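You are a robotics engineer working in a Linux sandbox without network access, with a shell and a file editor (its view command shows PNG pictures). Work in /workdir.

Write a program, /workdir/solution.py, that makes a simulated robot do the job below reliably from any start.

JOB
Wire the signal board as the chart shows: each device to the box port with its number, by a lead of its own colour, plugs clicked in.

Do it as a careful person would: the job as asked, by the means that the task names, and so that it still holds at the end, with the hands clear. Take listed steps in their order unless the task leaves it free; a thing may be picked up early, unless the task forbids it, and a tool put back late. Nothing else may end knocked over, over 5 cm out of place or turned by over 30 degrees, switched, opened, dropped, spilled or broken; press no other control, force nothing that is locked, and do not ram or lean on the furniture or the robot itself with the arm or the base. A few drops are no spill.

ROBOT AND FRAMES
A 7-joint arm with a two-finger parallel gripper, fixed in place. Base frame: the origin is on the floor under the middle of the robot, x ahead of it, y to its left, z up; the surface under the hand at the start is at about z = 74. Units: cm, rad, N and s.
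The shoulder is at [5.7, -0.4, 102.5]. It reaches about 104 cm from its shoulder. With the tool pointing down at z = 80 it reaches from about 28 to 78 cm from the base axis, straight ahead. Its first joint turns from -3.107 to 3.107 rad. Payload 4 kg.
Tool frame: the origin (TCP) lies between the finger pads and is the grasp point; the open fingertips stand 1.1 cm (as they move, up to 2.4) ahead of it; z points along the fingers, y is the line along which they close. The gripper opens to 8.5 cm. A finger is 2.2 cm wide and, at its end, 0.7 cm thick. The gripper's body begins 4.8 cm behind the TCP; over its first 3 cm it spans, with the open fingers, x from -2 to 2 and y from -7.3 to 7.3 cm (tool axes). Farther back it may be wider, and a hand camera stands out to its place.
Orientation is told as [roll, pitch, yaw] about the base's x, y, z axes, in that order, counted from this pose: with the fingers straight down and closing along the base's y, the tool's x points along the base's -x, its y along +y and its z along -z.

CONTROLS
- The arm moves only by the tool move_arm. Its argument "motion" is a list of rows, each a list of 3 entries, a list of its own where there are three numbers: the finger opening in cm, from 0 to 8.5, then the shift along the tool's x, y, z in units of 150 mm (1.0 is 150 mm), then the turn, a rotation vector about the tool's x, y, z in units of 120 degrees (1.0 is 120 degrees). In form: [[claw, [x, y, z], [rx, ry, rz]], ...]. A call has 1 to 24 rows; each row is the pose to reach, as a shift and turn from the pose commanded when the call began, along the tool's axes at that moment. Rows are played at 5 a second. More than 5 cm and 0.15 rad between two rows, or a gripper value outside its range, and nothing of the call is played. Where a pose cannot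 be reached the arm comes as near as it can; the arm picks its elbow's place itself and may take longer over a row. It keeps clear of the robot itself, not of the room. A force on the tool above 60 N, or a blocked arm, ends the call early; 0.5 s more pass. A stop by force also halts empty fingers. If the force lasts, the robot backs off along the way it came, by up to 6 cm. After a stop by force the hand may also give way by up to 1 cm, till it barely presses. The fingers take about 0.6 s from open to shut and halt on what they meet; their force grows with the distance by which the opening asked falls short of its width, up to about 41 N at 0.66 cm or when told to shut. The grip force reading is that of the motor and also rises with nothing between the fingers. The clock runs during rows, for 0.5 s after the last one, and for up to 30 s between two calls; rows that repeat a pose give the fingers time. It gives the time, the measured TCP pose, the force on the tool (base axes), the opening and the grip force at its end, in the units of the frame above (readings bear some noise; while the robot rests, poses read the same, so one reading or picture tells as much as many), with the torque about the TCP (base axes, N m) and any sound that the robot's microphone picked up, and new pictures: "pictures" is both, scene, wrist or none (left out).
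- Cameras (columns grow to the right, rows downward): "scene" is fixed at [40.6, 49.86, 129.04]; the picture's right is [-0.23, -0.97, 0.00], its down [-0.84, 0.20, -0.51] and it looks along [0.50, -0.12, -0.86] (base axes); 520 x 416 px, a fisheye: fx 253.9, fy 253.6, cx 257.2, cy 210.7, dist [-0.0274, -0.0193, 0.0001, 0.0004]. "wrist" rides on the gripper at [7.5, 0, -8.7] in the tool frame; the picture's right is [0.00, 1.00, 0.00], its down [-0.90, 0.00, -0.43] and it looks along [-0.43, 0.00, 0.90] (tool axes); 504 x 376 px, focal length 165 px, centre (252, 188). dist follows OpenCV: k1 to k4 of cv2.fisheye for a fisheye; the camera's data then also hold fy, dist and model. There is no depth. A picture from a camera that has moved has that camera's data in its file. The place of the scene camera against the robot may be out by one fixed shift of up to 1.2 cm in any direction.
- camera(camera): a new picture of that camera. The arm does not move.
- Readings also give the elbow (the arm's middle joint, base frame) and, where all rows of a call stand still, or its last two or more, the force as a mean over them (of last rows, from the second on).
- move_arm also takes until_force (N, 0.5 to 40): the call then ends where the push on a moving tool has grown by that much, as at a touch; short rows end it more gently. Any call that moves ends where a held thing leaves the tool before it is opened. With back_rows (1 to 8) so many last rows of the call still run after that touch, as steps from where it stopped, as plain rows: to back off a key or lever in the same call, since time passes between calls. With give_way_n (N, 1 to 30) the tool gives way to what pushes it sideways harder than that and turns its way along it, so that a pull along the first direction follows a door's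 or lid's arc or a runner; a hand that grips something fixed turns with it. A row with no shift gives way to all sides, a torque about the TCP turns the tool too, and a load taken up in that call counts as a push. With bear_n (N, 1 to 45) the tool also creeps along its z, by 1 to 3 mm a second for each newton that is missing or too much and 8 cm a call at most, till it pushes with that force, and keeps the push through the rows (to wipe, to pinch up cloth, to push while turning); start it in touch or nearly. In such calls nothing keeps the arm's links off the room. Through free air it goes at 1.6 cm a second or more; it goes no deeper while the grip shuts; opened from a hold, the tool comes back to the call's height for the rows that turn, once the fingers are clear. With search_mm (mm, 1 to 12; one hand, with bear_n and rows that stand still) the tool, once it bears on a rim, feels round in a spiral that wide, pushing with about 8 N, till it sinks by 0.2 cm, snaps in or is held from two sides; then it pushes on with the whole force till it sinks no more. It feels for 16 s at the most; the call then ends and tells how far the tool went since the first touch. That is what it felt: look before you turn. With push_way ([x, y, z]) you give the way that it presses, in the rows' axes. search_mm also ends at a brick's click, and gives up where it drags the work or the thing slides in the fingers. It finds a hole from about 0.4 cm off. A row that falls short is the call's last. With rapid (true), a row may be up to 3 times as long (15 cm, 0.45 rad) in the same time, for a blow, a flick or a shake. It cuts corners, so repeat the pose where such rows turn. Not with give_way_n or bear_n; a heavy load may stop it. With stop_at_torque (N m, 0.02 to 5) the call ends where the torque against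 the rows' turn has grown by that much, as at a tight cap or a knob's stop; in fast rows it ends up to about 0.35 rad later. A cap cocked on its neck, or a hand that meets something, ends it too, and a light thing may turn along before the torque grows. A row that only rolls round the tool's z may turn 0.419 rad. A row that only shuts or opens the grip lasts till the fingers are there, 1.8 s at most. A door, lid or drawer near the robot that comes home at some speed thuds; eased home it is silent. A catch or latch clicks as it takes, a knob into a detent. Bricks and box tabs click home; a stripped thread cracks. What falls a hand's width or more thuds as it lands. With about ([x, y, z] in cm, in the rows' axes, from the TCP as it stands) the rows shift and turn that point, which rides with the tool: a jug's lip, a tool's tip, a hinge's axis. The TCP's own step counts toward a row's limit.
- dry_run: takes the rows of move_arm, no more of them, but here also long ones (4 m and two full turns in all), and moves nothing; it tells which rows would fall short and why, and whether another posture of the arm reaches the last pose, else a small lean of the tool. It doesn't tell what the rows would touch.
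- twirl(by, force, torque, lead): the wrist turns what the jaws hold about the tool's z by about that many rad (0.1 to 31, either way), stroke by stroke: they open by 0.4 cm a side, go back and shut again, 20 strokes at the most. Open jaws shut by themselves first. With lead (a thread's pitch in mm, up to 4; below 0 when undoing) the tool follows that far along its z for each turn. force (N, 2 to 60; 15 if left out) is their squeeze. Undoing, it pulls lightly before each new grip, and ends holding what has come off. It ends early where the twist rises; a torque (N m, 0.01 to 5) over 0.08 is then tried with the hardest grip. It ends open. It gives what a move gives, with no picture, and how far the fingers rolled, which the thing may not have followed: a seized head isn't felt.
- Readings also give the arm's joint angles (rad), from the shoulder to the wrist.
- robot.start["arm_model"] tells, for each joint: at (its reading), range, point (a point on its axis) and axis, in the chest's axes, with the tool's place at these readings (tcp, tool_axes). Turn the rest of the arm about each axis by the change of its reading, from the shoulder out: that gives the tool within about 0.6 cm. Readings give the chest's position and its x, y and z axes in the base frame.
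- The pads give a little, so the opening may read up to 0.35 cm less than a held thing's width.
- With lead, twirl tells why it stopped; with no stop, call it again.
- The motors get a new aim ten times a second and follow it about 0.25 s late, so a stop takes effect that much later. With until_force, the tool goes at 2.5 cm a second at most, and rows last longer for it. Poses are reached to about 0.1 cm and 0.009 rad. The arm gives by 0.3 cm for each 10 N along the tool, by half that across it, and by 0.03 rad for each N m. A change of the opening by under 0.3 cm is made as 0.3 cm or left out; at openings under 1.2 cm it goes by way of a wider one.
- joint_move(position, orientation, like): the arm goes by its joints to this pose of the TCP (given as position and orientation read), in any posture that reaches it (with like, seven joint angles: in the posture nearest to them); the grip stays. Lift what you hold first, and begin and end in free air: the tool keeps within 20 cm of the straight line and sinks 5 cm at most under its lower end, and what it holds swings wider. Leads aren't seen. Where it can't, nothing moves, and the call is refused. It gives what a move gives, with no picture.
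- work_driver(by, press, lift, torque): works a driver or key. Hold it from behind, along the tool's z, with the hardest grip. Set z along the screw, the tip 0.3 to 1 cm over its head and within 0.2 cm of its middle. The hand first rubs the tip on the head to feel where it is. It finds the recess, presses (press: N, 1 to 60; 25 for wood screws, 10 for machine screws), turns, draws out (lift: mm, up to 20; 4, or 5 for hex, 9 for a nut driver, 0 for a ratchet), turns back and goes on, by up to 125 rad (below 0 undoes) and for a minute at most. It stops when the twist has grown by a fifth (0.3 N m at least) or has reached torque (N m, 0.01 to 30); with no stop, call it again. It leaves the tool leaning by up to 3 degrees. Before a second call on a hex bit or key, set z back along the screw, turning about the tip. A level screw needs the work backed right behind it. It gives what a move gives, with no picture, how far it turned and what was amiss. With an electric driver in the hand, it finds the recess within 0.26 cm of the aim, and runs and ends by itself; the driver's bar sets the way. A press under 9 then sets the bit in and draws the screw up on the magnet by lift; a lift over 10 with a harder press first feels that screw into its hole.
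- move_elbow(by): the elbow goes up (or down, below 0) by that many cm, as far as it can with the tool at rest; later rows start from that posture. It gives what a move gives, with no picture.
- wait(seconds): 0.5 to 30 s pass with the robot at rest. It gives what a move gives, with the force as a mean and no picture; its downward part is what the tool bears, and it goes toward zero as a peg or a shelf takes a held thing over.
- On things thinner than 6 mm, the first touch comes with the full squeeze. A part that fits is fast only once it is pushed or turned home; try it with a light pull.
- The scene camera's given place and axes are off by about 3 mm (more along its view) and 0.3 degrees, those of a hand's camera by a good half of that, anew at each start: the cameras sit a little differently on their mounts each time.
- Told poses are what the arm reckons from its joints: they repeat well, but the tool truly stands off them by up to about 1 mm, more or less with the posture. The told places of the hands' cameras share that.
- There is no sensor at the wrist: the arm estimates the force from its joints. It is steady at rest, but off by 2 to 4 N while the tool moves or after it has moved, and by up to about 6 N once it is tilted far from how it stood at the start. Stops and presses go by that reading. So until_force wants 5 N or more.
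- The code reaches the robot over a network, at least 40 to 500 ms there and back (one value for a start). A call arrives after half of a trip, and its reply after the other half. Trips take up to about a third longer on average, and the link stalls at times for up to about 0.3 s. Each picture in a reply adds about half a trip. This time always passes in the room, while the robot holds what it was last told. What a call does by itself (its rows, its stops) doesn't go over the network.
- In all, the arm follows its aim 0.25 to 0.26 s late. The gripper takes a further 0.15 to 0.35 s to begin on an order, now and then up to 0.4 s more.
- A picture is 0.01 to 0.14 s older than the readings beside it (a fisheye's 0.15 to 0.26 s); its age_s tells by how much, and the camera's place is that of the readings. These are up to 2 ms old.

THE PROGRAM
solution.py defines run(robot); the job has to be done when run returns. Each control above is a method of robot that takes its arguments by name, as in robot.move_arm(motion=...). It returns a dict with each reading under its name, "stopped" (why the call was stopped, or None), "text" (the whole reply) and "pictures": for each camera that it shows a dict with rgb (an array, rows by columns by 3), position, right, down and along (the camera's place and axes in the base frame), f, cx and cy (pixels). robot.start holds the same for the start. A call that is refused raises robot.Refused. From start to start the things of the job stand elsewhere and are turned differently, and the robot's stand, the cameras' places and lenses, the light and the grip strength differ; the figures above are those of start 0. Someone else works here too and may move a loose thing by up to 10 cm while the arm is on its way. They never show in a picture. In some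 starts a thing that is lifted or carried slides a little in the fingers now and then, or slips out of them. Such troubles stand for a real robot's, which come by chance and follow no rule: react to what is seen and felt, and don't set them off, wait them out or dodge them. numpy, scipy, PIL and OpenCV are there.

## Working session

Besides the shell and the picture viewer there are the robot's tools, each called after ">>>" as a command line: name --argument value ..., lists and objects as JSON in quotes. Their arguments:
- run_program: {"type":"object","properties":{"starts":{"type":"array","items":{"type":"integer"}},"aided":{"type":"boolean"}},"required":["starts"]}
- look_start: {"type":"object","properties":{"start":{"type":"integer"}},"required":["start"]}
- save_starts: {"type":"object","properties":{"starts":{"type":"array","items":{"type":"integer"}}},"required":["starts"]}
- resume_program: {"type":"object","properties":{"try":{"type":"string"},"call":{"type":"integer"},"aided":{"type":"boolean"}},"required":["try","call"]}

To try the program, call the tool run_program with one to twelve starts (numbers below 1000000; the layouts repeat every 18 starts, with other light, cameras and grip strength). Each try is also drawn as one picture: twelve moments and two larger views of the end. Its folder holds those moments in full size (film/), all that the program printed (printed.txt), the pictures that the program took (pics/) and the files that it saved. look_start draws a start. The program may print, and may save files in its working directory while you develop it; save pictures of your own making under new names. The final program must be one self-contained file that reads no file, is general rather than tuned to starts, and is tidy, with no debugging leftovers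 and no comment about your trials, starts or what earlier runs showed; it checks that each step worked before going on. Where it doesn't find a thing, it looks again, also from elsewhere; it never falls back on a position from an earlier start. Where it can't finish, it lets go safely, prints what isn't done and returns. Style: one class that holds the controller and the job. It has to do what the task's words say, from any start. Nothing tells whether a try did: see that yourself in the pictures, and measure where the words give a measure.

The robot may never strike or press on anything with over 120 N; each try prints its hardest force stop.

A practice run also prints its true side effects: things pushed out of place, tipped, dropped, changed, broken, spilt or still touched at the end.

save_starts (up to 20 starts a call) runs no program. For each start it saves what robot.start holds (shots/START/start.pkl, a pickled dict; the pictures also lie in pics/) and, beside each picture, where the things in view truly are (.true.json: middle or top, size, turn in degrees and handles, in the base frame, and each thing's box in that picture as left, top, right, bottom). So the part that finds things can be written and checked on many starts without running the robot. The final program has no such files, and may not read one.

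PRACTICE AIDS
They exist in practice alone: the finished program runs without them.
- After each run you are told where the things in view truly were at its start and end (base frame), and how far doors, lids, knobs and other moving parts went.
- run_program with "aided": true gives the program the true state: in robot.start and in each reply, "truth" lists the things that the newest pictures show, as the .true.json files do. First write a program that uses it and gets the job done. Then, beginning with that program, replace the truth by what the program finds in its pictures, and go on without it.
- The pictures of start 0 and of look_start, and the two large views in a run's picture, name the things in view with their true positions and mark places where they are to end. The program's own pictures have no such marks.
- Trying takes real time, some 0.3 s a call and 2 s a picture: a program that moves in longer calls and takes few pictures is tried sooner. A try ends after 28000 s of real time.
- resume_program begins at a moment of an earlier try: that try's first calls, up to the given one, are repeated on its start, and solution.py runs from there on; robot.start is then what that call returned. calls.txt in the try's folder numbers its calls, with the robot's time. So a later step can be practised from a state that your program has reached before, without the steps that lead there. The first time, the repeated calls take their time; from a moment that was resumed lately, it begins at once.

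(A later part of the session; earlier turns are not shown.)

```bash
cd /workdir; ls; ls src runs; cat build.sh; wc -l src/*; cat src/00_head.py src/10_kin.py
```

```text
__pycache__
build.sh
core.py
d_survey.py
dev_common.py
e1.py
e2.py
e3.py
geo.py
lib.py
mk.sh
pics
runs
sheet.py
shots
solution.py
src
start0
v
view.py
runs:
002_start0
003_start0
004_start0
005_start0
006_start0
007_start0
008_start0
009_start0
010_start14
010_start15

src:
00_head.py
10_kin.py
20_motion.py
30_pictures.py
40_board.py
#!/bin/bash
# build.sh            -> final solution.py ; build.sh dev_file -> dev solution.py
cd /workdir
cat $(ls src/*.py | grep -v 99_) > core.py
if [ -z "$1" ]; then cat core.py src/99_tail.py > solution.py; else cat core.py dev_common.py "$1" > solution.py; fi
python3 -m py_compile solution.py
  130 src/00_head.py
  155 src/10_kin.py
  152 src/20_motion.py
   49 src/30_pictures.py
   44 src/40_board.py
  530 total
"""Wires the signal board: each device to the box port with its number.

Lengths are in cm, angles in rad, forces in N.  The board's frame has its origin
in the socket of the middle device, u towards the box, v to the left and w up.
"""
from types import SimpleNamespace as Record

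import cv2
import numpy as np
from scipy.optimize import least_squares, linear_sum_assignment
from scipy.spatial.transform import Rotation

UP = np.array([0.0, 0.0, 1.0])
DOWN_AXES = np.diag([1.0, -1.0, -1.0])      # fingers down, camera on the far side
TOLD_AXES = np.diag([-1.0, 1.0, -1.0])      # the pose that orientations are told from

# The board, in its own frame.
SLOTS = 9
PITCH = 4.2
BOARD_HEIGHT = 4.0
PORT_U = 9.1
PORT_LABEL_U = 5.9
DEVICE_LABEL_U = -2.8
LABEL_SIZE = 2.7
DEVICE_SPAN = (-4.35, 1.6, 1.6)             # from u, to u, half width
BOX_SPAN = (4.25, 10.85, 19.0)
PLATE_SPAN = (-5.9, 11.2, 20.3)

# A plug along its axis, from the middle of its coloured barrel.
PLUG_RADIUS = 0.8
TIP = 3.1
PIN_LENGTH = 1.0
TAIL = -2.25
CABLE_LENGTH = 30.0
COLOURS = ("yellow", "blue", "red")

# The hand, in the tool frame.
FINGER_END = 2.4
FINGER_HALF_WIDTH = 1.1
READY = 2.9                                 # opening that fits between the plugs of a pair


class Trouble(Exception):
    """A step did not work out; the message says which."""


def unit(v):
    v = np.asarray(v, float)
    return v / np.maximum(np.linalg.norm(v, axis=-1, keepdims=True), 1e-9)


def length(v):
    return np.linalg.norm(v, axis=-1)


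def wrap(angle):
    return (angle + np.pi) % (2 * np.pi) - np.pi


def level(heading):
    """The level unit vector with this heading."""
    return np.array([np.cos(heading), np.sin(heading), 0.0])


def ramp(x, low, high):
    return np.clip((x - low) / (high - low), 0.0, 1.0)


def turn(vector):
    return Rotation.from_rotvec(vector).as_matrix()


def turn_between(start, end):
    """The rotation vector, in base axes, that takes one set of axes to another."""
    return Rotation.from_matrix(end @ np.swapaxes(start, -1, -2)).as_rotvec()


def attitude(angles):
    """Tool axes from [heading of the camera's side, lean of the fingers towards it, roll]."""
    angles = np.asarray(angles, float) * [1, -1, 1]
    flat = Rotation.from_euler("ZYX", angles.reshape(-1, 3)).as_matrix() @ DOWN_AXES
    return flat.reshape(angles.shape[:-1] + (3, 3))


def angles_of(axes):
    return Rotation.from_matrix(axes @ DOWN_AXES).as_euler("ZYX") * [1, -1, 1]


def axes_from(z, x):
    """Tool axes with this z, and x as near to the given one as it can be."""
    z = unit(z)
    x = unit(x - z * np.dot(x, z))
    return np.column_stack([x, np.cross(z, x), z])


def segment_distance(points, a, b):
    share = np.clip((points - a) @ (b - a) / max(np.dot(b - a, b - a), 1e-9), 0, 1)
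    return length(points - a - share[..., None] * (b - a))


def box_distance(points, low, high):
    out = np.maximum(np.asarray(low) - points, points - np.asarray(high))
    return length(np.maximum(out, 0)) + np.minimum(out.max(-1), 0)


def sample(image, pixels):
    """Interpolated values of an image at an array of (column, row) positions."""
    flat = np.asarray(pixels, np.float32).reshape(-1, 2)
    count = len(flat)
    flat = np.concatenate([flat, np.zeros((-count % 1024, 2), np.float32)]).reshape(-1, 1024, 2)
    values = cv2.remap(image, flat, None, cv2.INTER_LINEAR, borderMode=cv2.BORDER_CONSTANT)
    return values.reshape((-1,) + image.shape[2:])[:count].reshape(pixels.shape[:-1] + image.shape[2:])


class SignalBoardJob:
    """The arm's controller and the wiring job."""

    def __init__(self, robot):
        self.robot = robot
        self.board = None
        self.chart = None
        self.table = 74.0
        self.seated = {}
        self.loose = []
        self.note(robot.start)
        self.aim = (self.position, self.axes)
        self.opening = min(8.5, robot.start["grip_width"])
        self.read_arm_model(robot.start)
        self.read_camera_mount(robot.start["pictures"]["wrist"])

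    # ------------------------------------------------------------ kinematics

    def read_arm_model(self, start):
        model = start["arm_model"]
        chest, origin = np.array(start["chest axes"]).T, np.array(start["chest position"])
        axis = unit(model["axis"]) @ chest.T
        cross = np.array([np.cross(np.eye(3), a) for a in axis])
        low, high = np.array(model["range"]).T
        self.arm = Record(
            zero=np.array(model["at"]), low=low, high=high, axis=axis,
            cross=cross, cross2=cross @ cross,
            point=np.array(model["point"]) @ chest.T + origin,
            tcp=chest @ model["tcp"] + origin, axes=chest @ np.array(model["tool_axes"]).T)

    def forward(self, joints):
        """TCP, tool axes, joint points and joint axes for each row of joint angles."""
        arm, count = self.arm, len(joints)
        change = joints - arm.zero
        steps = (np.eye(3) + np.sin(change)[..., None, None] * arm.cross
                 + (1 - np.cos(change))[..., None, None] * arm.cross2)
        rotation, shift = np.tile(np.eye(3), (count, 1, 1)), np.zeros((count, 3))
        points, axes = np.zeros((count, 7, 3)), np.zeros((count, 7, 3))
        for i in range(7):
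            points[:, i] = rotation @ arm.point[i] + shift
            axes[:, i] = rotation @ arm.axis[i]
            rotation = rotation @ steps[:, i]
            shift = points[:, i] - rotation @ arm.point[i]
        return rotation @ arm.tcp + shift, rotation @ arm.axes, points, axes

    def approach_joints(self, joints, positions, axes, rounds, margin=0.02, relax=0.0):
        """Least-motion steps towards the poses, as the arm makes them; gives joints and misses."""
        low, high = self.arm.low + margin, self.arm.high - margin
        for done in range(rounds + 1):
            tcp, tool, points, joint_axes = self.forward(joints)
            error = np.hstack([(positions - tcp) / 30, turn_between(tool, axes)])
            miss = length(error)
            if done == rounds:
                return joints, miss
            error *= np.minimum(1, 0.4 / np.maximum(miss, 1e-9))[:, None]
            swing = np.cross(joint_axes, tcp[:, None] - points) / 30
            jacobian = np.concatenate([swing, joint_axes], 2).transpose(0, 2, 1)
            wish = np.zeros_like(joints)
            if done < rounds - 4:
                wish[:, 2] = -relax * joints[:, 2]
            free = np.ones_like(joints)
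            for _ in range(2):
                usable = jacobian * free[:, None]
                rest = error - (usable @ wish[..., None])[..., 0]
                gram = usable @ usable.transpose(0, 2, 1) + 1e-3 * np.eye(6)
                step = wish * free + (usable.transpose(0, 2, 1) @ np.linalg.solve(gram, rest[..., None]))[..., 0]
                blocked = ((joints + step < low) | (joints + step > high)) & (free > 0)
                if not blocked.any():
                    break
                free[blocked] = 0
            joints = np.clip(joints + step, low, high)

    def postures(self, positions, axes):
        """Elbow-up joint angles for each pose, and how awkward they are (inf: out of reach)."""
        away = positions - self.arm.point[0]
        azimuth = np.arctan2(away[:, 1], away[:, 0])
        seeds = np.tile([0.0, 0.7, 0.0, 1.3, 0.0, 1.1, 0.0], (len(positions), 1))
        seeds[:, 0] = azimuth
        seeds[:, 6] = np.clip(wrap(angles_of(axes)[:, 0] - azimuth), -2.6, 2.6)
        joints, miss = self.approach_joints(seeds, positions, axes, 26, margin=0.1, relax=0.3)
        return joints, np.where(miss < 0.003, self.awkwardness(joints), np.inf)

    def awkwardness(self, joints):
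        """Grows near joint limits, with a straight wrist or elbow, and with the elbow aside."""
        room = np.minimum(joints - self.arm.low, self.arm.high - joints)
        return (ramp(room, 0.4, 0.0).sum(-1) + 2 * ramp(np.abs(joints[..., 5]), 0.45, 0.1)
                + 1.5 * ramp(joints[..., 3], 0.55, 0.15) + 0.5 * joints[..., 2] ** 2)

    def follow(self, joints, positions, axes):
        """Joint angles along paths (path, step, ...) and whether the arm can keep to each."""
        joints = np.array(np.broadcast_to(joints, (len(positions), 7)))
        track, sound = [], np.ones(len(positions), bool)
        for step in range(positions.shape[1]):
            after, miss = self.approach_joints(joints, positions[:, step], axes[:, step], 3)
            sound &= (miss < 0.006) & (np.abs(after - joints).max(1) < 0.9)
            track.append(after)
            joints = after
        return np.stack(track, 1), sound

    # ------------------------------------------------------------- clearance

    @staticmethod
    def hand_balls(opening):
        """Balls (x, y, z, radius) that fill the hand; the first 24 are the finger pads."""
        half, pads, rest = opening / 2, [], []
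        end = FINGER_END - 1.3 * (opening / 8.5) ** 3
        for side in (-1, 1):
            for x in (-0.8, 0.0, 0.8):
                for z, radius in ((0.33, 0.35), (1.1, 0.42), (2.0, 0.46), (3.0, 0.5)):
                    pads.append((x * (1.1 - radius) / 0.8, side * (half + radius), end - z, radius))
            knuckle = 5.3 + 0.17 * half
            for x in (-0.6, 0.6):
                rest.append((x, side * (half + 0.7), end - 4.5, 0.8))
                for share in (0.0, 0.33, 0.67, 1.0):
                    y = half + 2.3 + share * (knuckle - half - 2.3)
                    rest.append((x, side * y, end - 5.1 - 4.4 * share, 0.85))
            rest += [(x, side * (0.5 * half + 0.8), z, 0.8) for x in (-1.1, 1.1) for z in (-4.0, -5.8)]
            rest += [(0, side * 2.4, -8.8, 2.1), (0, side * 0.8, -7.0, 2.0)]
            rest += [(-4.6, side * 0.8, z, 1.35) for z in (-10.1, -12.0)]
            rest += [(6.9, side * y, -16.0, 1.8) for y in (1.0, 3.0)]
        rest += [(0, 0, z, 3.9) for z in (-13.0, -16.5, -20.0, -24.0)]
        rest += [(0, 0, -30.0, 5.2), (8.7, 0, -10.5, 1.95), (5.5, 0, -12.2, 1.0)]
        return np.array(pads + rest)

    def hand_at(self, positions, axes, opening):
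        balls = self.hand_balls(opening)
        return positions[..., None, :] + balls[:, :3] @ np.swapaxes(axes, -1, -2), balls[:, 3]

    def to_board(self, points):
        return (points - self.board.origin) @ self.board.axes

    def from_board(self, points):
        return self.board.origin + np.asarray(points, float) @ self.board.axes.T

    def fixture_gap(self, points):
        """Distance to the board, the plugs in it, the chart and the benches next door."""
        if self.board is None:
            return points[..., 2] - self.table - 10
        local = self.to_board(points)
        gap = np.maximum(64 - np.abs(local[..., 1]), local[..., 2] - 12)
        row = (DEVICE_SPAN[0], DEVICE_SPAN[1], PITCH * (SLOTS - 1) / 2 + DEVICE_SPAN[2])
        fittings = (DEVICE_SPAN[0] - 1.4, DEVICE_SPAN[0], row[2])
        for (near, far, half), top in ((row, 0), (BOX_SPAN, 0), (fittings, -0.7), (PLATE_SPAN, -3.4)):
            gap = np.minimum(gap, box_distance(local, (near, -half, -9), (far, half, top)))
        for socket in self.seated:
            u, v, _ = self.socket_local(socket)
            aside = np.hypot(local[..., 0] - u, local[..., 1] - v)
            gap = np.minimum(gap, np.hypot(aside, np.maximum(local[..., 2] - 3.2, 0)) - 0.9)
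        if self.chart is not None:
            on_chart = (points - self.chart.origin) @ self.chart.axes
            gap = np.minimum(gap, box_distance(on_chart, self.chart.low, self.chart.high))
        return gap

    def arm_gap(self, joints):
        """Least distance of the forearm from the table and the fixtures."""
        points = self.forward(joints.reshape(-1, 7))[2]
        shares = np.linspace(0, 1, 4)[:, None]
        forearm = points[:, None, 3] * (1 - shares) + points[:, None, 5] * shares
        gap = np.minimum(self.fixture_gap(forearm), forearm[..., 2] - self.table - 4)
        return (gap.min(1) - 5.5).reshape(joints.shape[:-1])

    def tangle(self, points, radii):
        """How deep balls reach into the space that the plugged leads take up."""
        depth = np.zeros(points.shape[:-1])
        for centre, reach in self.arches():
            depth = np.maximum(depth, radii + reach - length(points - centre))
        return depth

    def arches(self):
        return []
```

```bash
cd /workdir; cat src/20_motion.py src/30_pictures.py src/40_board.py dev_common.py d_survey.py
```

```text
    # ---------------------------------------------------------------- motion

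    def note(self, reply):
        self.reply = reply
        self.position = np.array(reply["position"], float)
        self.axes = Rotation.from_euler("xyz", reply["orientation"]).as_matrix() @ TOLD_AXES
        self.joints = np.array(reply["joint angles"], float)

    def play(self, poses, opening=None, **options):
        """Plays poses as rows; False where the arm was stopped or fell short."""
        if opening is not None:
            self.opening = opening
        for first in range(0, len(poses), 24):
            position, axes = self.aim
            chunk = poses[first:first + 24]
            rows = [[float(self.opening), (axes.T @ (p - position) / 15).tolist(),
                     (axes.T @ turn_between(axes, a) / np.radians(120)).tolist()] for p, a in chunk]
            self.note(self.robot.move_arm(motion=rows, **options))
            if self.reply["stopped"] or "out of reach" in self.reply["text"]:
                self.aim = (self.position, self.axes)
                return False
            self.aim = chunk[-1]
        return True

    def line(self, position, axes=None, step=3.0, start=None):
        """Poses along a straight line from the commanded pose."""
        from_position, from_axes = self.aim if start is None else start
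        vector = np.zeros(3) if axes is None else turn_between(from_axes, axes)
        count = int(max(1, np.ceil(length(position - from_position) / step), np.ceil(length(vector) / 0.13)))
        return [(from_position + (position - from_position) * k / count, turn(vector * k / count) @ from_axes)
                for k in range(1, count + 1)]

    def glide(self, position, axes=None, step=3.0, rest=0, **options):
        poses = self.line(position, axes, step)
        return self.play(poses + poses[-1:] * rest, **options)

    def grip(self, opening):
        self.play([self.aim] * 3, opening=opening)
        return self.reply["grip_width"]

    def station(self, position, axes):
        """A pose as [x, y, z, heading, lean, roll], its heading unwound as the last joint needs it."""
        angles = angles_of(axes)
        away = position - self.arm.point[0]
        azimuth = np.arctan2(away[1], away[0])
        angles[0] = azimuth + wrap(angles[0] - azimuth)
        return np.concatenate([position, angles])

    def here(self):
        station = self.station(*self.aim)
        azimuth = np.arctan2(station[1] - self.arm.point[0, 1], station[0] - self.arm.point[0, 0])
        station[3] += 2 * np.pi * np.round((azimuth + self.joints[6] - station[3]) / (2 * np.pi))
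        return station

    @staticmethod
    def spread(stations, count=None, step=4.5):
        """Evenly timed stations along a chain of them, at the speed that rows allow."""
        stations = np.array(stations)
        legs = np.diff(stations, axis=0)
        rows = np.maximum(length(legs[:, :3]) / step, (length(legs[:, 3:5]) + np.abs(legs[:, 5])) / 0.14) + 1e-6
        if count is None:
            rows = np.ceil(rows - 1e-3) + 1e-6
            count = max(1, int(rows.sum()))
        clock = np.concatenate([[0], np.cumsum(rows)])
        times = np.linspace(0, clock[-1], count + 1)[1:]
        return np.column_stack([np.interp(times, clock, column) for column in stations.T]), clock[-1]

    def rate_routes(self, chains, joints, count=28):
        """Cost of each chain of stations (inf: not possible) and the joint angles at its end."""
        spread = [self.spread(chain, count) for chain in chains]
        stations = np.array([s for s, _ in spread])
        axes = attitude(stations[..., 3:])
        track, sound = self.follow(joints, stations[..., :3], axes)
        cost = np.full(len(chains), np.inf)
        if sound.any():
            points, radii = self.hand_at(stations[sound, :, :3], axes[sound], min(self.opening, READY))
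            gap = (np.minimum(self.fixture_gap(points), points[..., 2] - self.table - 1.5) - radii).min(2)
            allowed = np.minimum(1.5, np.minimum(gap[:, :1], gap[:, -1:]) - 0.3)
            clear = (gap > np.maximum(allowed, 0)).all(1) & (self.arm_gap(track[sound]) > 1).all(1)
            rows = np.array([r for _, r in spread])[sound]
            brush = self.tangle(points, radii).max(2).mean(1) * rows
            awkward = self.awkwardness(track[sound])
            cost[sound] = np.where(clear, rows + 3 * brush + 4 * awkward.max(1) + 6 * awkward[:, -1], np.inf)
        return cost, track[:, -1]

    def raised(self, station, height, pull, upright):
        """The station at that height, drawn towards the robot and stood more upright."""
        out = station.copy()
        out[2] = max(station[2], self.table + height)
        out[:2] -= pull * unit(station[:2] - self.arm.point[0, :2])
        out[4:] *= 1 - upright
        return out

    def routes(self, start, goal):
        """Chains of stations that lead from start to goal, directly or over the top."""
        chains = [[start, goal]]
        for height in (12, 20, 28):
            for pull in (0, 10, 20):
                for upright in (0, 1):
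                    ends = [self.raised(s, height, pull * ramp(length(s[:2]), 40, 60), upright) for s in (start, goal)]
                    chains.append([start, ends[0], ends[1], goal])
                    chains.append([start, (ends[0] + ends[1]) / 2, goal])
        return chains

    def play_stations(self, chain, rest=0, step=4.5, **options):
        stations = self.spread(chain, step=step)[0]
        poses = list(zip(stations[:, :3], attitude(stations[:, 3:])))
        return self.play(poses + poses[-1:] * rest, **options)

    def swing(self, position, axes, joints):
        """A joint move in free air to a pose in the given posture."""
        orientation = Rotation.from_matrix(axes @ TOLD_AXES).as_euler("xyz")
        try:
            self.note(self.robot.joint_move(position=position.tolist(), orientation=orientation.tolist(),
                                            like=joints.tolist()))
        except self.robot.Refused:
            return False
        self.aim = (self.position, self.axes)
        return not self.reply["stopped"]

    def raise_elbow(self):
        try:
            self.note(self.robot.move_elbow(by=30))
        except self.robot.Refused:
            return
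        self.aim = (self.position, self.axes)

    def travel(self, position, axes, rest=1):
        """Moves the hand through free air to a pose; False if there is no way."""
        goal = self.station(position, axes)
        for attempt in range(3):
            chains = self.routes(self.here(), goal)
            cost, ends = self.rate_routes(chains, self.joints)
            best = int(np.argmin(cost))
            drifted = attempt == 0 and abs(self.joints[2]) > 0.5 and abs(ends[best, 2]) > 0.8
            if np.isfinite(cost[best]) and not drifted:
                if self.play_stations(chains[best], rest):
                    return True
            else:
                self.raise_elbow()
        return False

    def take_ready_posture(self):
        """Brings the arm, from any posture, to the elbow-up one with the camera on the far side."""
        for position in (np.array([42.0, 0.5 * self.position[1], self.table + 32]), self.position + 4 * UP):
            for heading in (0.0, np.sign(self.joints[6]) * 1.5):
                axes = attitude([heading, 0.2, 0])
                joints, awkward = self.postures(position[None], axes[None])
                if np.isfinite(awkward[0]) and self.swing(position, axes, joints[0]):
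                    return
        self.raise_elbow()

    # -------------------------------------------------------------- pictures

    def read_camera_mount(self, picture):
        axes = np.column_stack([picture["right"], picture["down"], picture["along"]])
        self.mount = Record(position=self.axes.T @ (picture["position"] - self.position),
                            axes=Rotation.from_matrix(self.axes.T @ axes).as_matrix())

    def shoot(self):
        """A wrist picture with the tool's pose and a mask of what the hand does not hide."""
        reply = self.robot.camera(camera="wrist")
        if "position" in reply:
            self.note(reply)
        picture = reply["pictures"]["wrist"]
        rgb = np.asarray(picture["rgb"], np.float32)
        rows, columns = np.indices(rgb.shape[:2])
        free = rows < picture["cy"] + 4 + 0.6 * np.maximum(np.abs(columns - picture["cx"]) - 50, 0)
        return Record(rgb=rgb, free=free.astype(np.float32), f=picture["f"], tcp=self.position, tool=self.axes,
                      centre=np.array([picture["cx"], picture["cy"]]) - 0.5)

    def eye(self, shot, mount=None):
        mount = mount or self.mount
        return shot.tcp + shot.tool @ mount.position, shot.tool @ mount.axes

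    def project(self, shot, points, mount=None):
        position, axes = self.eye(shot, mount)
        local = (points - position) @ axes
        return shot.centre + shot.f * local[..., :2] / np.maximum(local[..., 2:], 1e-3)

    def rays(self, shot, pixels):
        flat = (pixels - shot.centre) / shot.f
        return unit(np.concatenate([flat, np.ones_like(flat[..., :1])], -1) @ self.eye(shot)[1].T)

    def look(self, target, distance, heading, lean=0.0, roll=0.0, strict=1.0):
        """Takes a picture of a point from about this distance and attitude; None if it can't."""
        wishes = [(dh, dl, dr, dd) for dh in (0, -0.5, 0.5, -1.0, 1.0, -1.6, 1.6) for dl in (0, 0.25, 0.5, 0.75, -0.25)
                  for dr in (0, -0.25, 0.25, -0.5, 0.5) for dd in (0, 4, 9)]
        wishes = np.array(wishes)
        axes = attitude(np.array([heading, lean, roll]) + wishes[:, :3])
        positions = target - (distance + wishes[:, 3:]) * axes[:, :, 2] - axes @ self.mount.position
        cost = strict * np.abs(wishes) @ [1.2, 3.0, 3.0, 0.25]
        points, radii = self.hand_at(positions, axes, READY)
        gap = (np.minimum(self.fixture_gap(points), points[..., 2] - self.table - 2) - radii).min(1)
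        cost += np.where(gap > 1.5, 0, np.inf) + self.tangle(points, radii).max(1)
        cost += self.postures(positions, axes)[1]
        for k in np.argsort(cost)[:3]:
            if np.isfinite(cost[k]) and self.travel(positions[k], axes[k], rest=2):
                return self.shoot()
        return None

    # ----------------------------------------------------------------- board

    @staticmethod
    def slot_v(slot):
        return PITCH * ((SLOTS - 1) / 2 - slot)

    def socket_local(self, socket):
        row, slot = socket
        return np.array([PORT_U if row == "port" else 0.0, self.slot_v(slot), 0.0])

    def socket_point(self, socket):
        return self.from_board(self.socket_local(socket))

    @staticmethod
    def saturation(rgb):
        return (rgb.max(-1) - rgb.min(-1)) / (rgb.max(-1) + 10)

    def spot_board(self, shot):
        """Rough board pose from one picture, by matching its pattern from above; None if unseen."""
        scale = 3.0
        u, v = np.meshgrid(np.arange(-6, 12, 1 / scale), np.arange(-21, 21, 1 / scale), indexing="ij")
        across = np.abs((v + PITCH / 2) % PITCH - PITCH / 2)
        in_row = np.abs(v) < PITCH * SLOTS / 2
        device = in_row & (across < DEVICE_SPAN[2]) & (u > DEVICE_SPAN[0]) & (u < DEVICE_SPAN[1])
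        label = in_row & (across < LABEL_SIZE / 2) & (
            np.minimum(np.abs(u - PORT_LABEL_U), np.abs(u - DEVICE_LABEL_U)) < LABEL_SIZE / 2)
        box = in_row & (u > BOX_SPAN[0]) & (u < BOX_SPAN[1])
        grey = np.where(label, 0.7, np.where(box, 0.15, np.where(device, 0.5, np.where(in_row, 0.45, 0.8))))
        patterns = [cv2.GaussianBlur(p.astype(np.float32), (0, 0), 1) for p in (grey, device & ~label)]
        a, b = np.meshgrid(np.arange(-38, 38, 1 / scale), np.arange(-55, 55, 1 / scale), indexing="ij")
        images = (shot.rgb.mean(-1) * shot.free, self.saturation(shot.rgb) * shot.free)
        best = (0.9, None)
        for height in self.table + BOARD_HEIGHT + np.array([0.0, -2.0, 2.0]):
            for heading in np.radians(np.arange(-30, 31, 2)):
                axes = turn(heading * UP)
                points = np.array([60.0, 0, height]) + np.stack([a, b, 0 * a], -1) @ axes.T
                pixels = self.project(shot, points)
                score = sum(cv2.matchTemplate(sample(image, pixels), pattern, cv2.TM_CCOEFF_NORMED)
                            for image, pattern in zip(images, patterns))
                peak = np.unravel_index(np.argmax(score), score.shape)
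                if score[peak] > best[0]:
                    best = (score[peak], Record(origin=points[peak] + axes @ [6, 21, 0], axes=axes))
        return best[1]



import pickle, time, sys, traceback
np.set_printoptions(precision=2, suppress=True, linewidth=200)
LOG = open("log.txt", "w")
class DevBase(SignalBoardJob):
    def __init__(self, robot):
        self.t0 = time.time(); self.shots = []; self.calls = 0
        if "arm_model" not in robot.start:
            first = pickle.load(open("/workdir/shots/%d/start.pkl" % START, "rb"))
            real = robot.start
            robot.start = first
            super().__init__(robot)
            robot.start = real
            self.note(real); self.aim = (self.position, self.axes); self.opening = real["grip_width"]
        else:
            super().__init__(robot)
    def log(self, *a):
        print("[%5.0f %4.0f]" % (self.reply["time"], time.time() - self.t0), *a, file=LOG, flush=True)
    def shoot(self):
        s = super().shoot()
        self.shots.append(Record(rgb=s.rgb.astype(np.uint8), f=s.f, tcp=s.tcp, tool=s.tool, centre=s.centre, time=self.reply["time"], joints=self.joints))
        s.id = len(self.shots) - 1
        return s
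    def play(self, poses, opening=None, **o):
        ok = super().play(poses, opening, **o)
        if not ok and not ("until_force" in o and self.reply["stopped"]):
            self.log("play failed:", self.position, self.joints, [l[:160] for l in self.reply["text"].split("\n") if l.startswith(("stopped", "out of"))])
        return ok
    def swing(self, p, a, j):
        t = self.reply["time"]; q = self.joints
        ok = super().swing(p, a, j); self.log("swing", ok, q, "->", self.joints, "want", j, "%.1fs" % (self.reply["time"] - t)); return ok
    def raise_elbow(self):
        t = self.reply["time"]; q = self.joints; p = self.position
        super().raise_elbow(); self.log("elbow", q, "->", self.joints, self.position - p, "%.1fs" % (self.reply["time"] - t))
    def dump(self, **extra):
        pickle.dump(dict(shots=self.shots, board=self.board, mount=self.mount, chart=self.chart, **extra), open("dump.pkl", "wb"))
def run(robot):
    j = DevBase(robot)
    try:
        j.take_ready_posture()
        j.grip(READY)
        s = j.look(np.array([58., 5, 78]), 38, 0, 0.35)
        j.board = j.spot_board(s); j.log("board", j.board)
        B = j.from_board
        for t, d, h, l, r in (((3, 0, 0), 23, 0, 0.1, 0), ((3, 8, 0), 20, 1.5, -0.25, 0), ((3, 4, 0), 20, 1.5, 0.35, 0), ((3, 0, 0), 20, 0, 0.65, 0), ((3, -4, 0), 20, -1.5, 0.35, 0), ((3, -8, 0), 20, -1.5, -0.25, 0)):
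            s = j.look(B(t), d, h, l, r); j.log("cal", j.position, angles_of(j.axes), j.joints)
        for t in ((-6, -30, -4), (18, -30, -4), (26, 0, -4), (18, 32, -4), (-6, 32, -4), (-11, 0, -4)):
            s = j.look(B(t), 28, 0, 0.1); j.log("scan", j.position, angles_of(j.axes), j.joints)
        j.raise_elbow()
    except Exception:
        traceback.print_exc()
    j.dump()
```

```bash
cd /workdir; cat sheet.py; ls runs/010_start14 runs/010_start14/pics; cat runs/010_start14/log.txt runs/010_start15/log.txt; python3 sheet.py 010_start15 0.9 4 wrist
```

```text
import sys,cv2,numpy as np,glob,os
d=sorted(glob.glob('runs/*'+sys.argv[1]+'*'))[-1] if sys.argv[1]!='last' else sorted(glob.glob('runs/*'))[-1]
s=float(sys.argv[2]);cols=int(sys.argv[3]);tags=sys.argv[4:]
fs=[f for f in sorted(glob.glob(d+'/pics/*.png')) if not tags]
for t in tags: fs+=sorted(glob.glob(d+'/pics/*'+t+'*.png'))
ims=[]
H=416 if any('scene' in f for f in fs) else 376; W=520 if H==416 else 504
for f in fs:
    im=cv2.imread(f); im=cv2.copyMakeBorder(im,0,H-im.shape[0],0,W-im.shape[1],cv2.BORDER_CONSTANT)
    im=cv2.resize(im,None,fx=s,fy=s,interpolation=cv2.INTER_CUBIC)
    cv2.putText(im,os.path.basename(f)[:-4],(5,20),0,0.7,(255,0,255),2);ims.append(im)
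while len(ims)%cols: ims.append(ims[0]*0)
cv2.imwrite('v/s.png',np.vstack([np.hstack(ims[i:i+cols]) for i in range(0,len(ims),cols)]))
runs/010_start14:
calls.txt
dump.pkl
film
film.png
log.txt
pics
printed.txt
solution.py

runs/010_start14/pics:
000_scene.json
000_scene.png
000_wrist.json
000_wrist.png
005_wrist.json
005_wrist.png
008_wrist.json
008_wrist.png
010_wrist.json
010_wrist.png
013_wrist.json
013_wrist.png
015_wrist.json
015_wrist.png
018_wrist.json
018_wrist.png
020_wrist.json
020_wrist.png
023_wrist.json
023_wrist.png
025_wrist.json
025_wrist.png
040_wrist.json
040_wrist.png
042_wrist.json
042_wrist.png
045_wrist.json
045_wrist.png
[    7    2] swing True [ 2.11 -0.86  1.33  1.63  0.84  1.71  2.4 ] -> [ 0.11 -0.01  0.2   1.85 -0.01  1.11  0.09] want [-0.09 -0.01 -0.    1.84 -0.02  1.11  0.1 ] 7.4s
[   11    5] board namespace(origin=array([89.39, 24.42, 80.  ]), axes=array([[ 0.98,  0.21,  0.  ],
       [-0.21,  0.98,  0.  ],
       [ 0.  ,  0.  ,  1.  ]]))
[   16    8] cal [80.24 23.78 91.07] [0.01 0.35 0.  ] [ 0.36  1.05  0.01  0.61  0.12  1.14 -0.38]
[   21   10] cal [87.88 22.34 87.94] [ 1.5   0.25 -0.5 ] [ 0.15  1.15 -0.34  0.65  0.31  0.82  1.08]
[   24   11] cal [84.97 20.16 87.91] [ 1.    0.35 -0.25] [ 0.17  1.12 -0.23  0.62  0.18  0.98  0.67]
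[   27   13] cal [79.43 23.88 84.61] [0.   0.65 0.  ] [ 0.54  0.94  0.26  1.25  0.15  0.36 -0.57]
[   29   15] cal [80.53 18.79 88.18] [0.1  0.35 0.  ] [ 0.26  1.02 -0.01  0.79  0.08  0.99 -0.2 ]
[   34   17] cal [84.73 20.55 91.61] [-1.5  -0.25  0.5 ] [ 0.24  0.99  0.14  0.83 -0.38  0.83 -1.57]
[   39   19] scan [67.85 -3.64 94.58] [0.  0.1 0. ] [-0.09  0.74 -0.06  1.09  0.04  1.21  0.04]
[   41   21] scan [83.55 -8.61 87.79] [0.   0.6  0.01] [-0.2   0.91 -0.12  1.16 -0.    0.48  0.16]
[   44   23] play failed: [92.09  9.26 88.98] [ 0.1   1.08  0.04  0.79 -0.12  0.59 -0.33] ['stopped in row 8: the force on the tool passed its limit at 71 N (the readings are from after the stop); the commanded pose is now the measured one']
[   45   23] play failed: [92.6  10.36 89.65] [ 0.14  1.09  0.07  0.76 -0.12  0.6  -0.41] ['stopped in row 3: the force on the tool passed its limit at 79 N (the readings are from after the stop); the commanded pose is now the measured one']
[   46   24] play failed: [93.03 11.06 90.2 ] [ 0.16  1.1   0.1   0.73 -0.12  0.63 -0.46] ['stopped in row 3: the force on the tool passed its limit at 82 N (the readings are from after the stop); the commanded pose is now the measured one']
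[   51   26] play failed: [95.1   8.73 90.98] [-0.18  1.17 -0.48  0.77 -0.07  0.47  0.74] ['stopped in row 14: the arm was blocked; the commanded pose is now the measured one']
[   54   28] play failed: [95.3   8.85 90.68] [-0.17  1.17 -0.47  0.77 -0.07  0.45  0.72] ['stopped in row 4: the arm was blocked; the commanded pose is now the measured one']
[   55   28] play failed: [95.07  8.64 90.92] [-0.18  1.17 -0.48  0.76 -0.07  0.48  0.72] ['stopped in row 1: the held thing left the tool; the commanded pose is now the measured one']
[   56   29] play failed: [94.52 12.39 92.58] [-0.01  1.07 -0.23  0.87 -0.08  0.36  0.38] ['stopped in row 3: the held thing left the tool; the commanded pose is now the measured one']
[   59   31] play failed: [92.64 17.95 89.65] [ 0.48  1.09  0.47  0.98 -0.18  0.25 -0.31] ['stopped in row 6: the arm was blocked; the commanded pose is now the measured one']
[   62   32] play failed: [92.45 18.52 89.47] [ 0.47  1.09  0.45  0.99 -0.17  0.24 -0.3 ] ['stopped in row 4: the arm was blocked; the commanded pose is now the measured one']
[   62   32] scan [92.45 18.52 89.47] [-0.01  0.91 -0.01] [ 0.47  1.09  0.45  0.99 -0.17  0.24 -0.3 ]
[   65   34] scan [90.58 39.34 88.82] [0.5  0.84 0.01] [ 0.4   1.23 -0.04  0.56 -0.1   0.51  0.17]
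[   67   36] scan [75.05 48.67 87.68] [0.5  0.59 0.01] [ 0.68  1.08  0.13  0.78 -0.04  0.7  -0.13]
[   70   38] scan [69.26 26.56 94.49] [0.   0.09 0.01] [ 0.46  0.96  0.18  0.66 -0.12  1.44 -0.35]
[   71   38] elbow [ 0.46  0.96  0.18  0.66 -0.12  1.44 -0.35] -> [ 0.46  0.96  0.18  0.66 -0.12  1.44 -0.35] [-0.01  0.01 -0.04] 1.1s
[    9    2] swing True [ 0.29  0.3   0.91  1.6  -0.24  1.36 -2.5 ] -> [ 0.01  0.    0.26  1.83 -0.06  1.11  0.27] want [-0.25  0.01 -0.    1.83 -0.05  1.11  0.27] 8.7s
[   12    5] board namespace(origin=array([93.84, 22.8 , 76.  ]), axes=array([[ 0.94,  0.34,  0.  ],
       [-0.34,  0.94,  0.  ],
       [ 0.  ,  0.  ,  1.  ]]))
[   17    8] cal [84.87 18.23 86.57] [-0.    0.35  0.25] [ 0.14  1.15 -0.03  0.58 -0.19  1.04 -0.04]
[   21   10] cal [90.72 20.95 82.14] [ 1.    0.5  -0.25] [ 0.15  1.31 -0.18  0.43 -0.02  0.88  0.8 ]
[   24   11] cal [91.91 15.67 82.95] [ 1.5   0.35 -0.5 ] [ 0.03  1.28 -0.34  0.52  0.1   0.79  1.33]
[   28   13] cal [83.83 21.81 80.61] [0.   0.65 0.  ] [ 0.53  1.09  0.4   1.1  -0.25  0.38 -0.24]
[   30   15] cal [84.47 16.92 84.17] [0.1  0.35 0.  ] [ 0.27  1.17  0.18  0.59 -0.14  1.04 -0.08]
[   34   17] cal [88.03 18.7  87.51] [-1.5  -0.25  0.5 ] [ 0.24  1.12  0.29  0.69 -0.57  0.87 -1.48]
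[   39   19] scan [68.66 -3.34 90.59] [0.  0.1 0. ] [-0.05  0.8   0.02  1.11 -0.02  1.14  0.07]
[   41   20] scan [ 83.46 -11.57  83.77] [0.  0.6 0. ] [-0.24  0.97 -0.1   1.18 -0.08  0.41  0.28]
[   44   23] scan [95.81 13.96 81.92] [ 0.    0.85 -0.  ] [ 0.3   1.24  0.3   0.8  -0.13  0.29 -0.22]
[   49   25] scan [97.55 34.24 83.12] [ 1.01  0.85 -0.51] [ 0.35  1.45 -0.    0.34 -0.05  0.39  0.46]
[   54   27] scan [83.4  45.67 81.83] [0.01 0.6  0.5 ] [ 0.44  1.25 -0.07  0.69 -0.36  0.49 -0.02]
[   57   29] scan [74.19 21.8  89.97] [0.   0.1  0.25] [ 0.22  1.01  0.04  0.72 -0.27  1.27 -0.13]
[   58   29] elbow [ 0.22  1.01  0.04  0.72 -0.27  1.27 -0.13] -> [ 0.22  1.01  0.04  0.72 -0.27  1.27 -0.13] [ 0.01  0.01 -0.01] 0.9s
```

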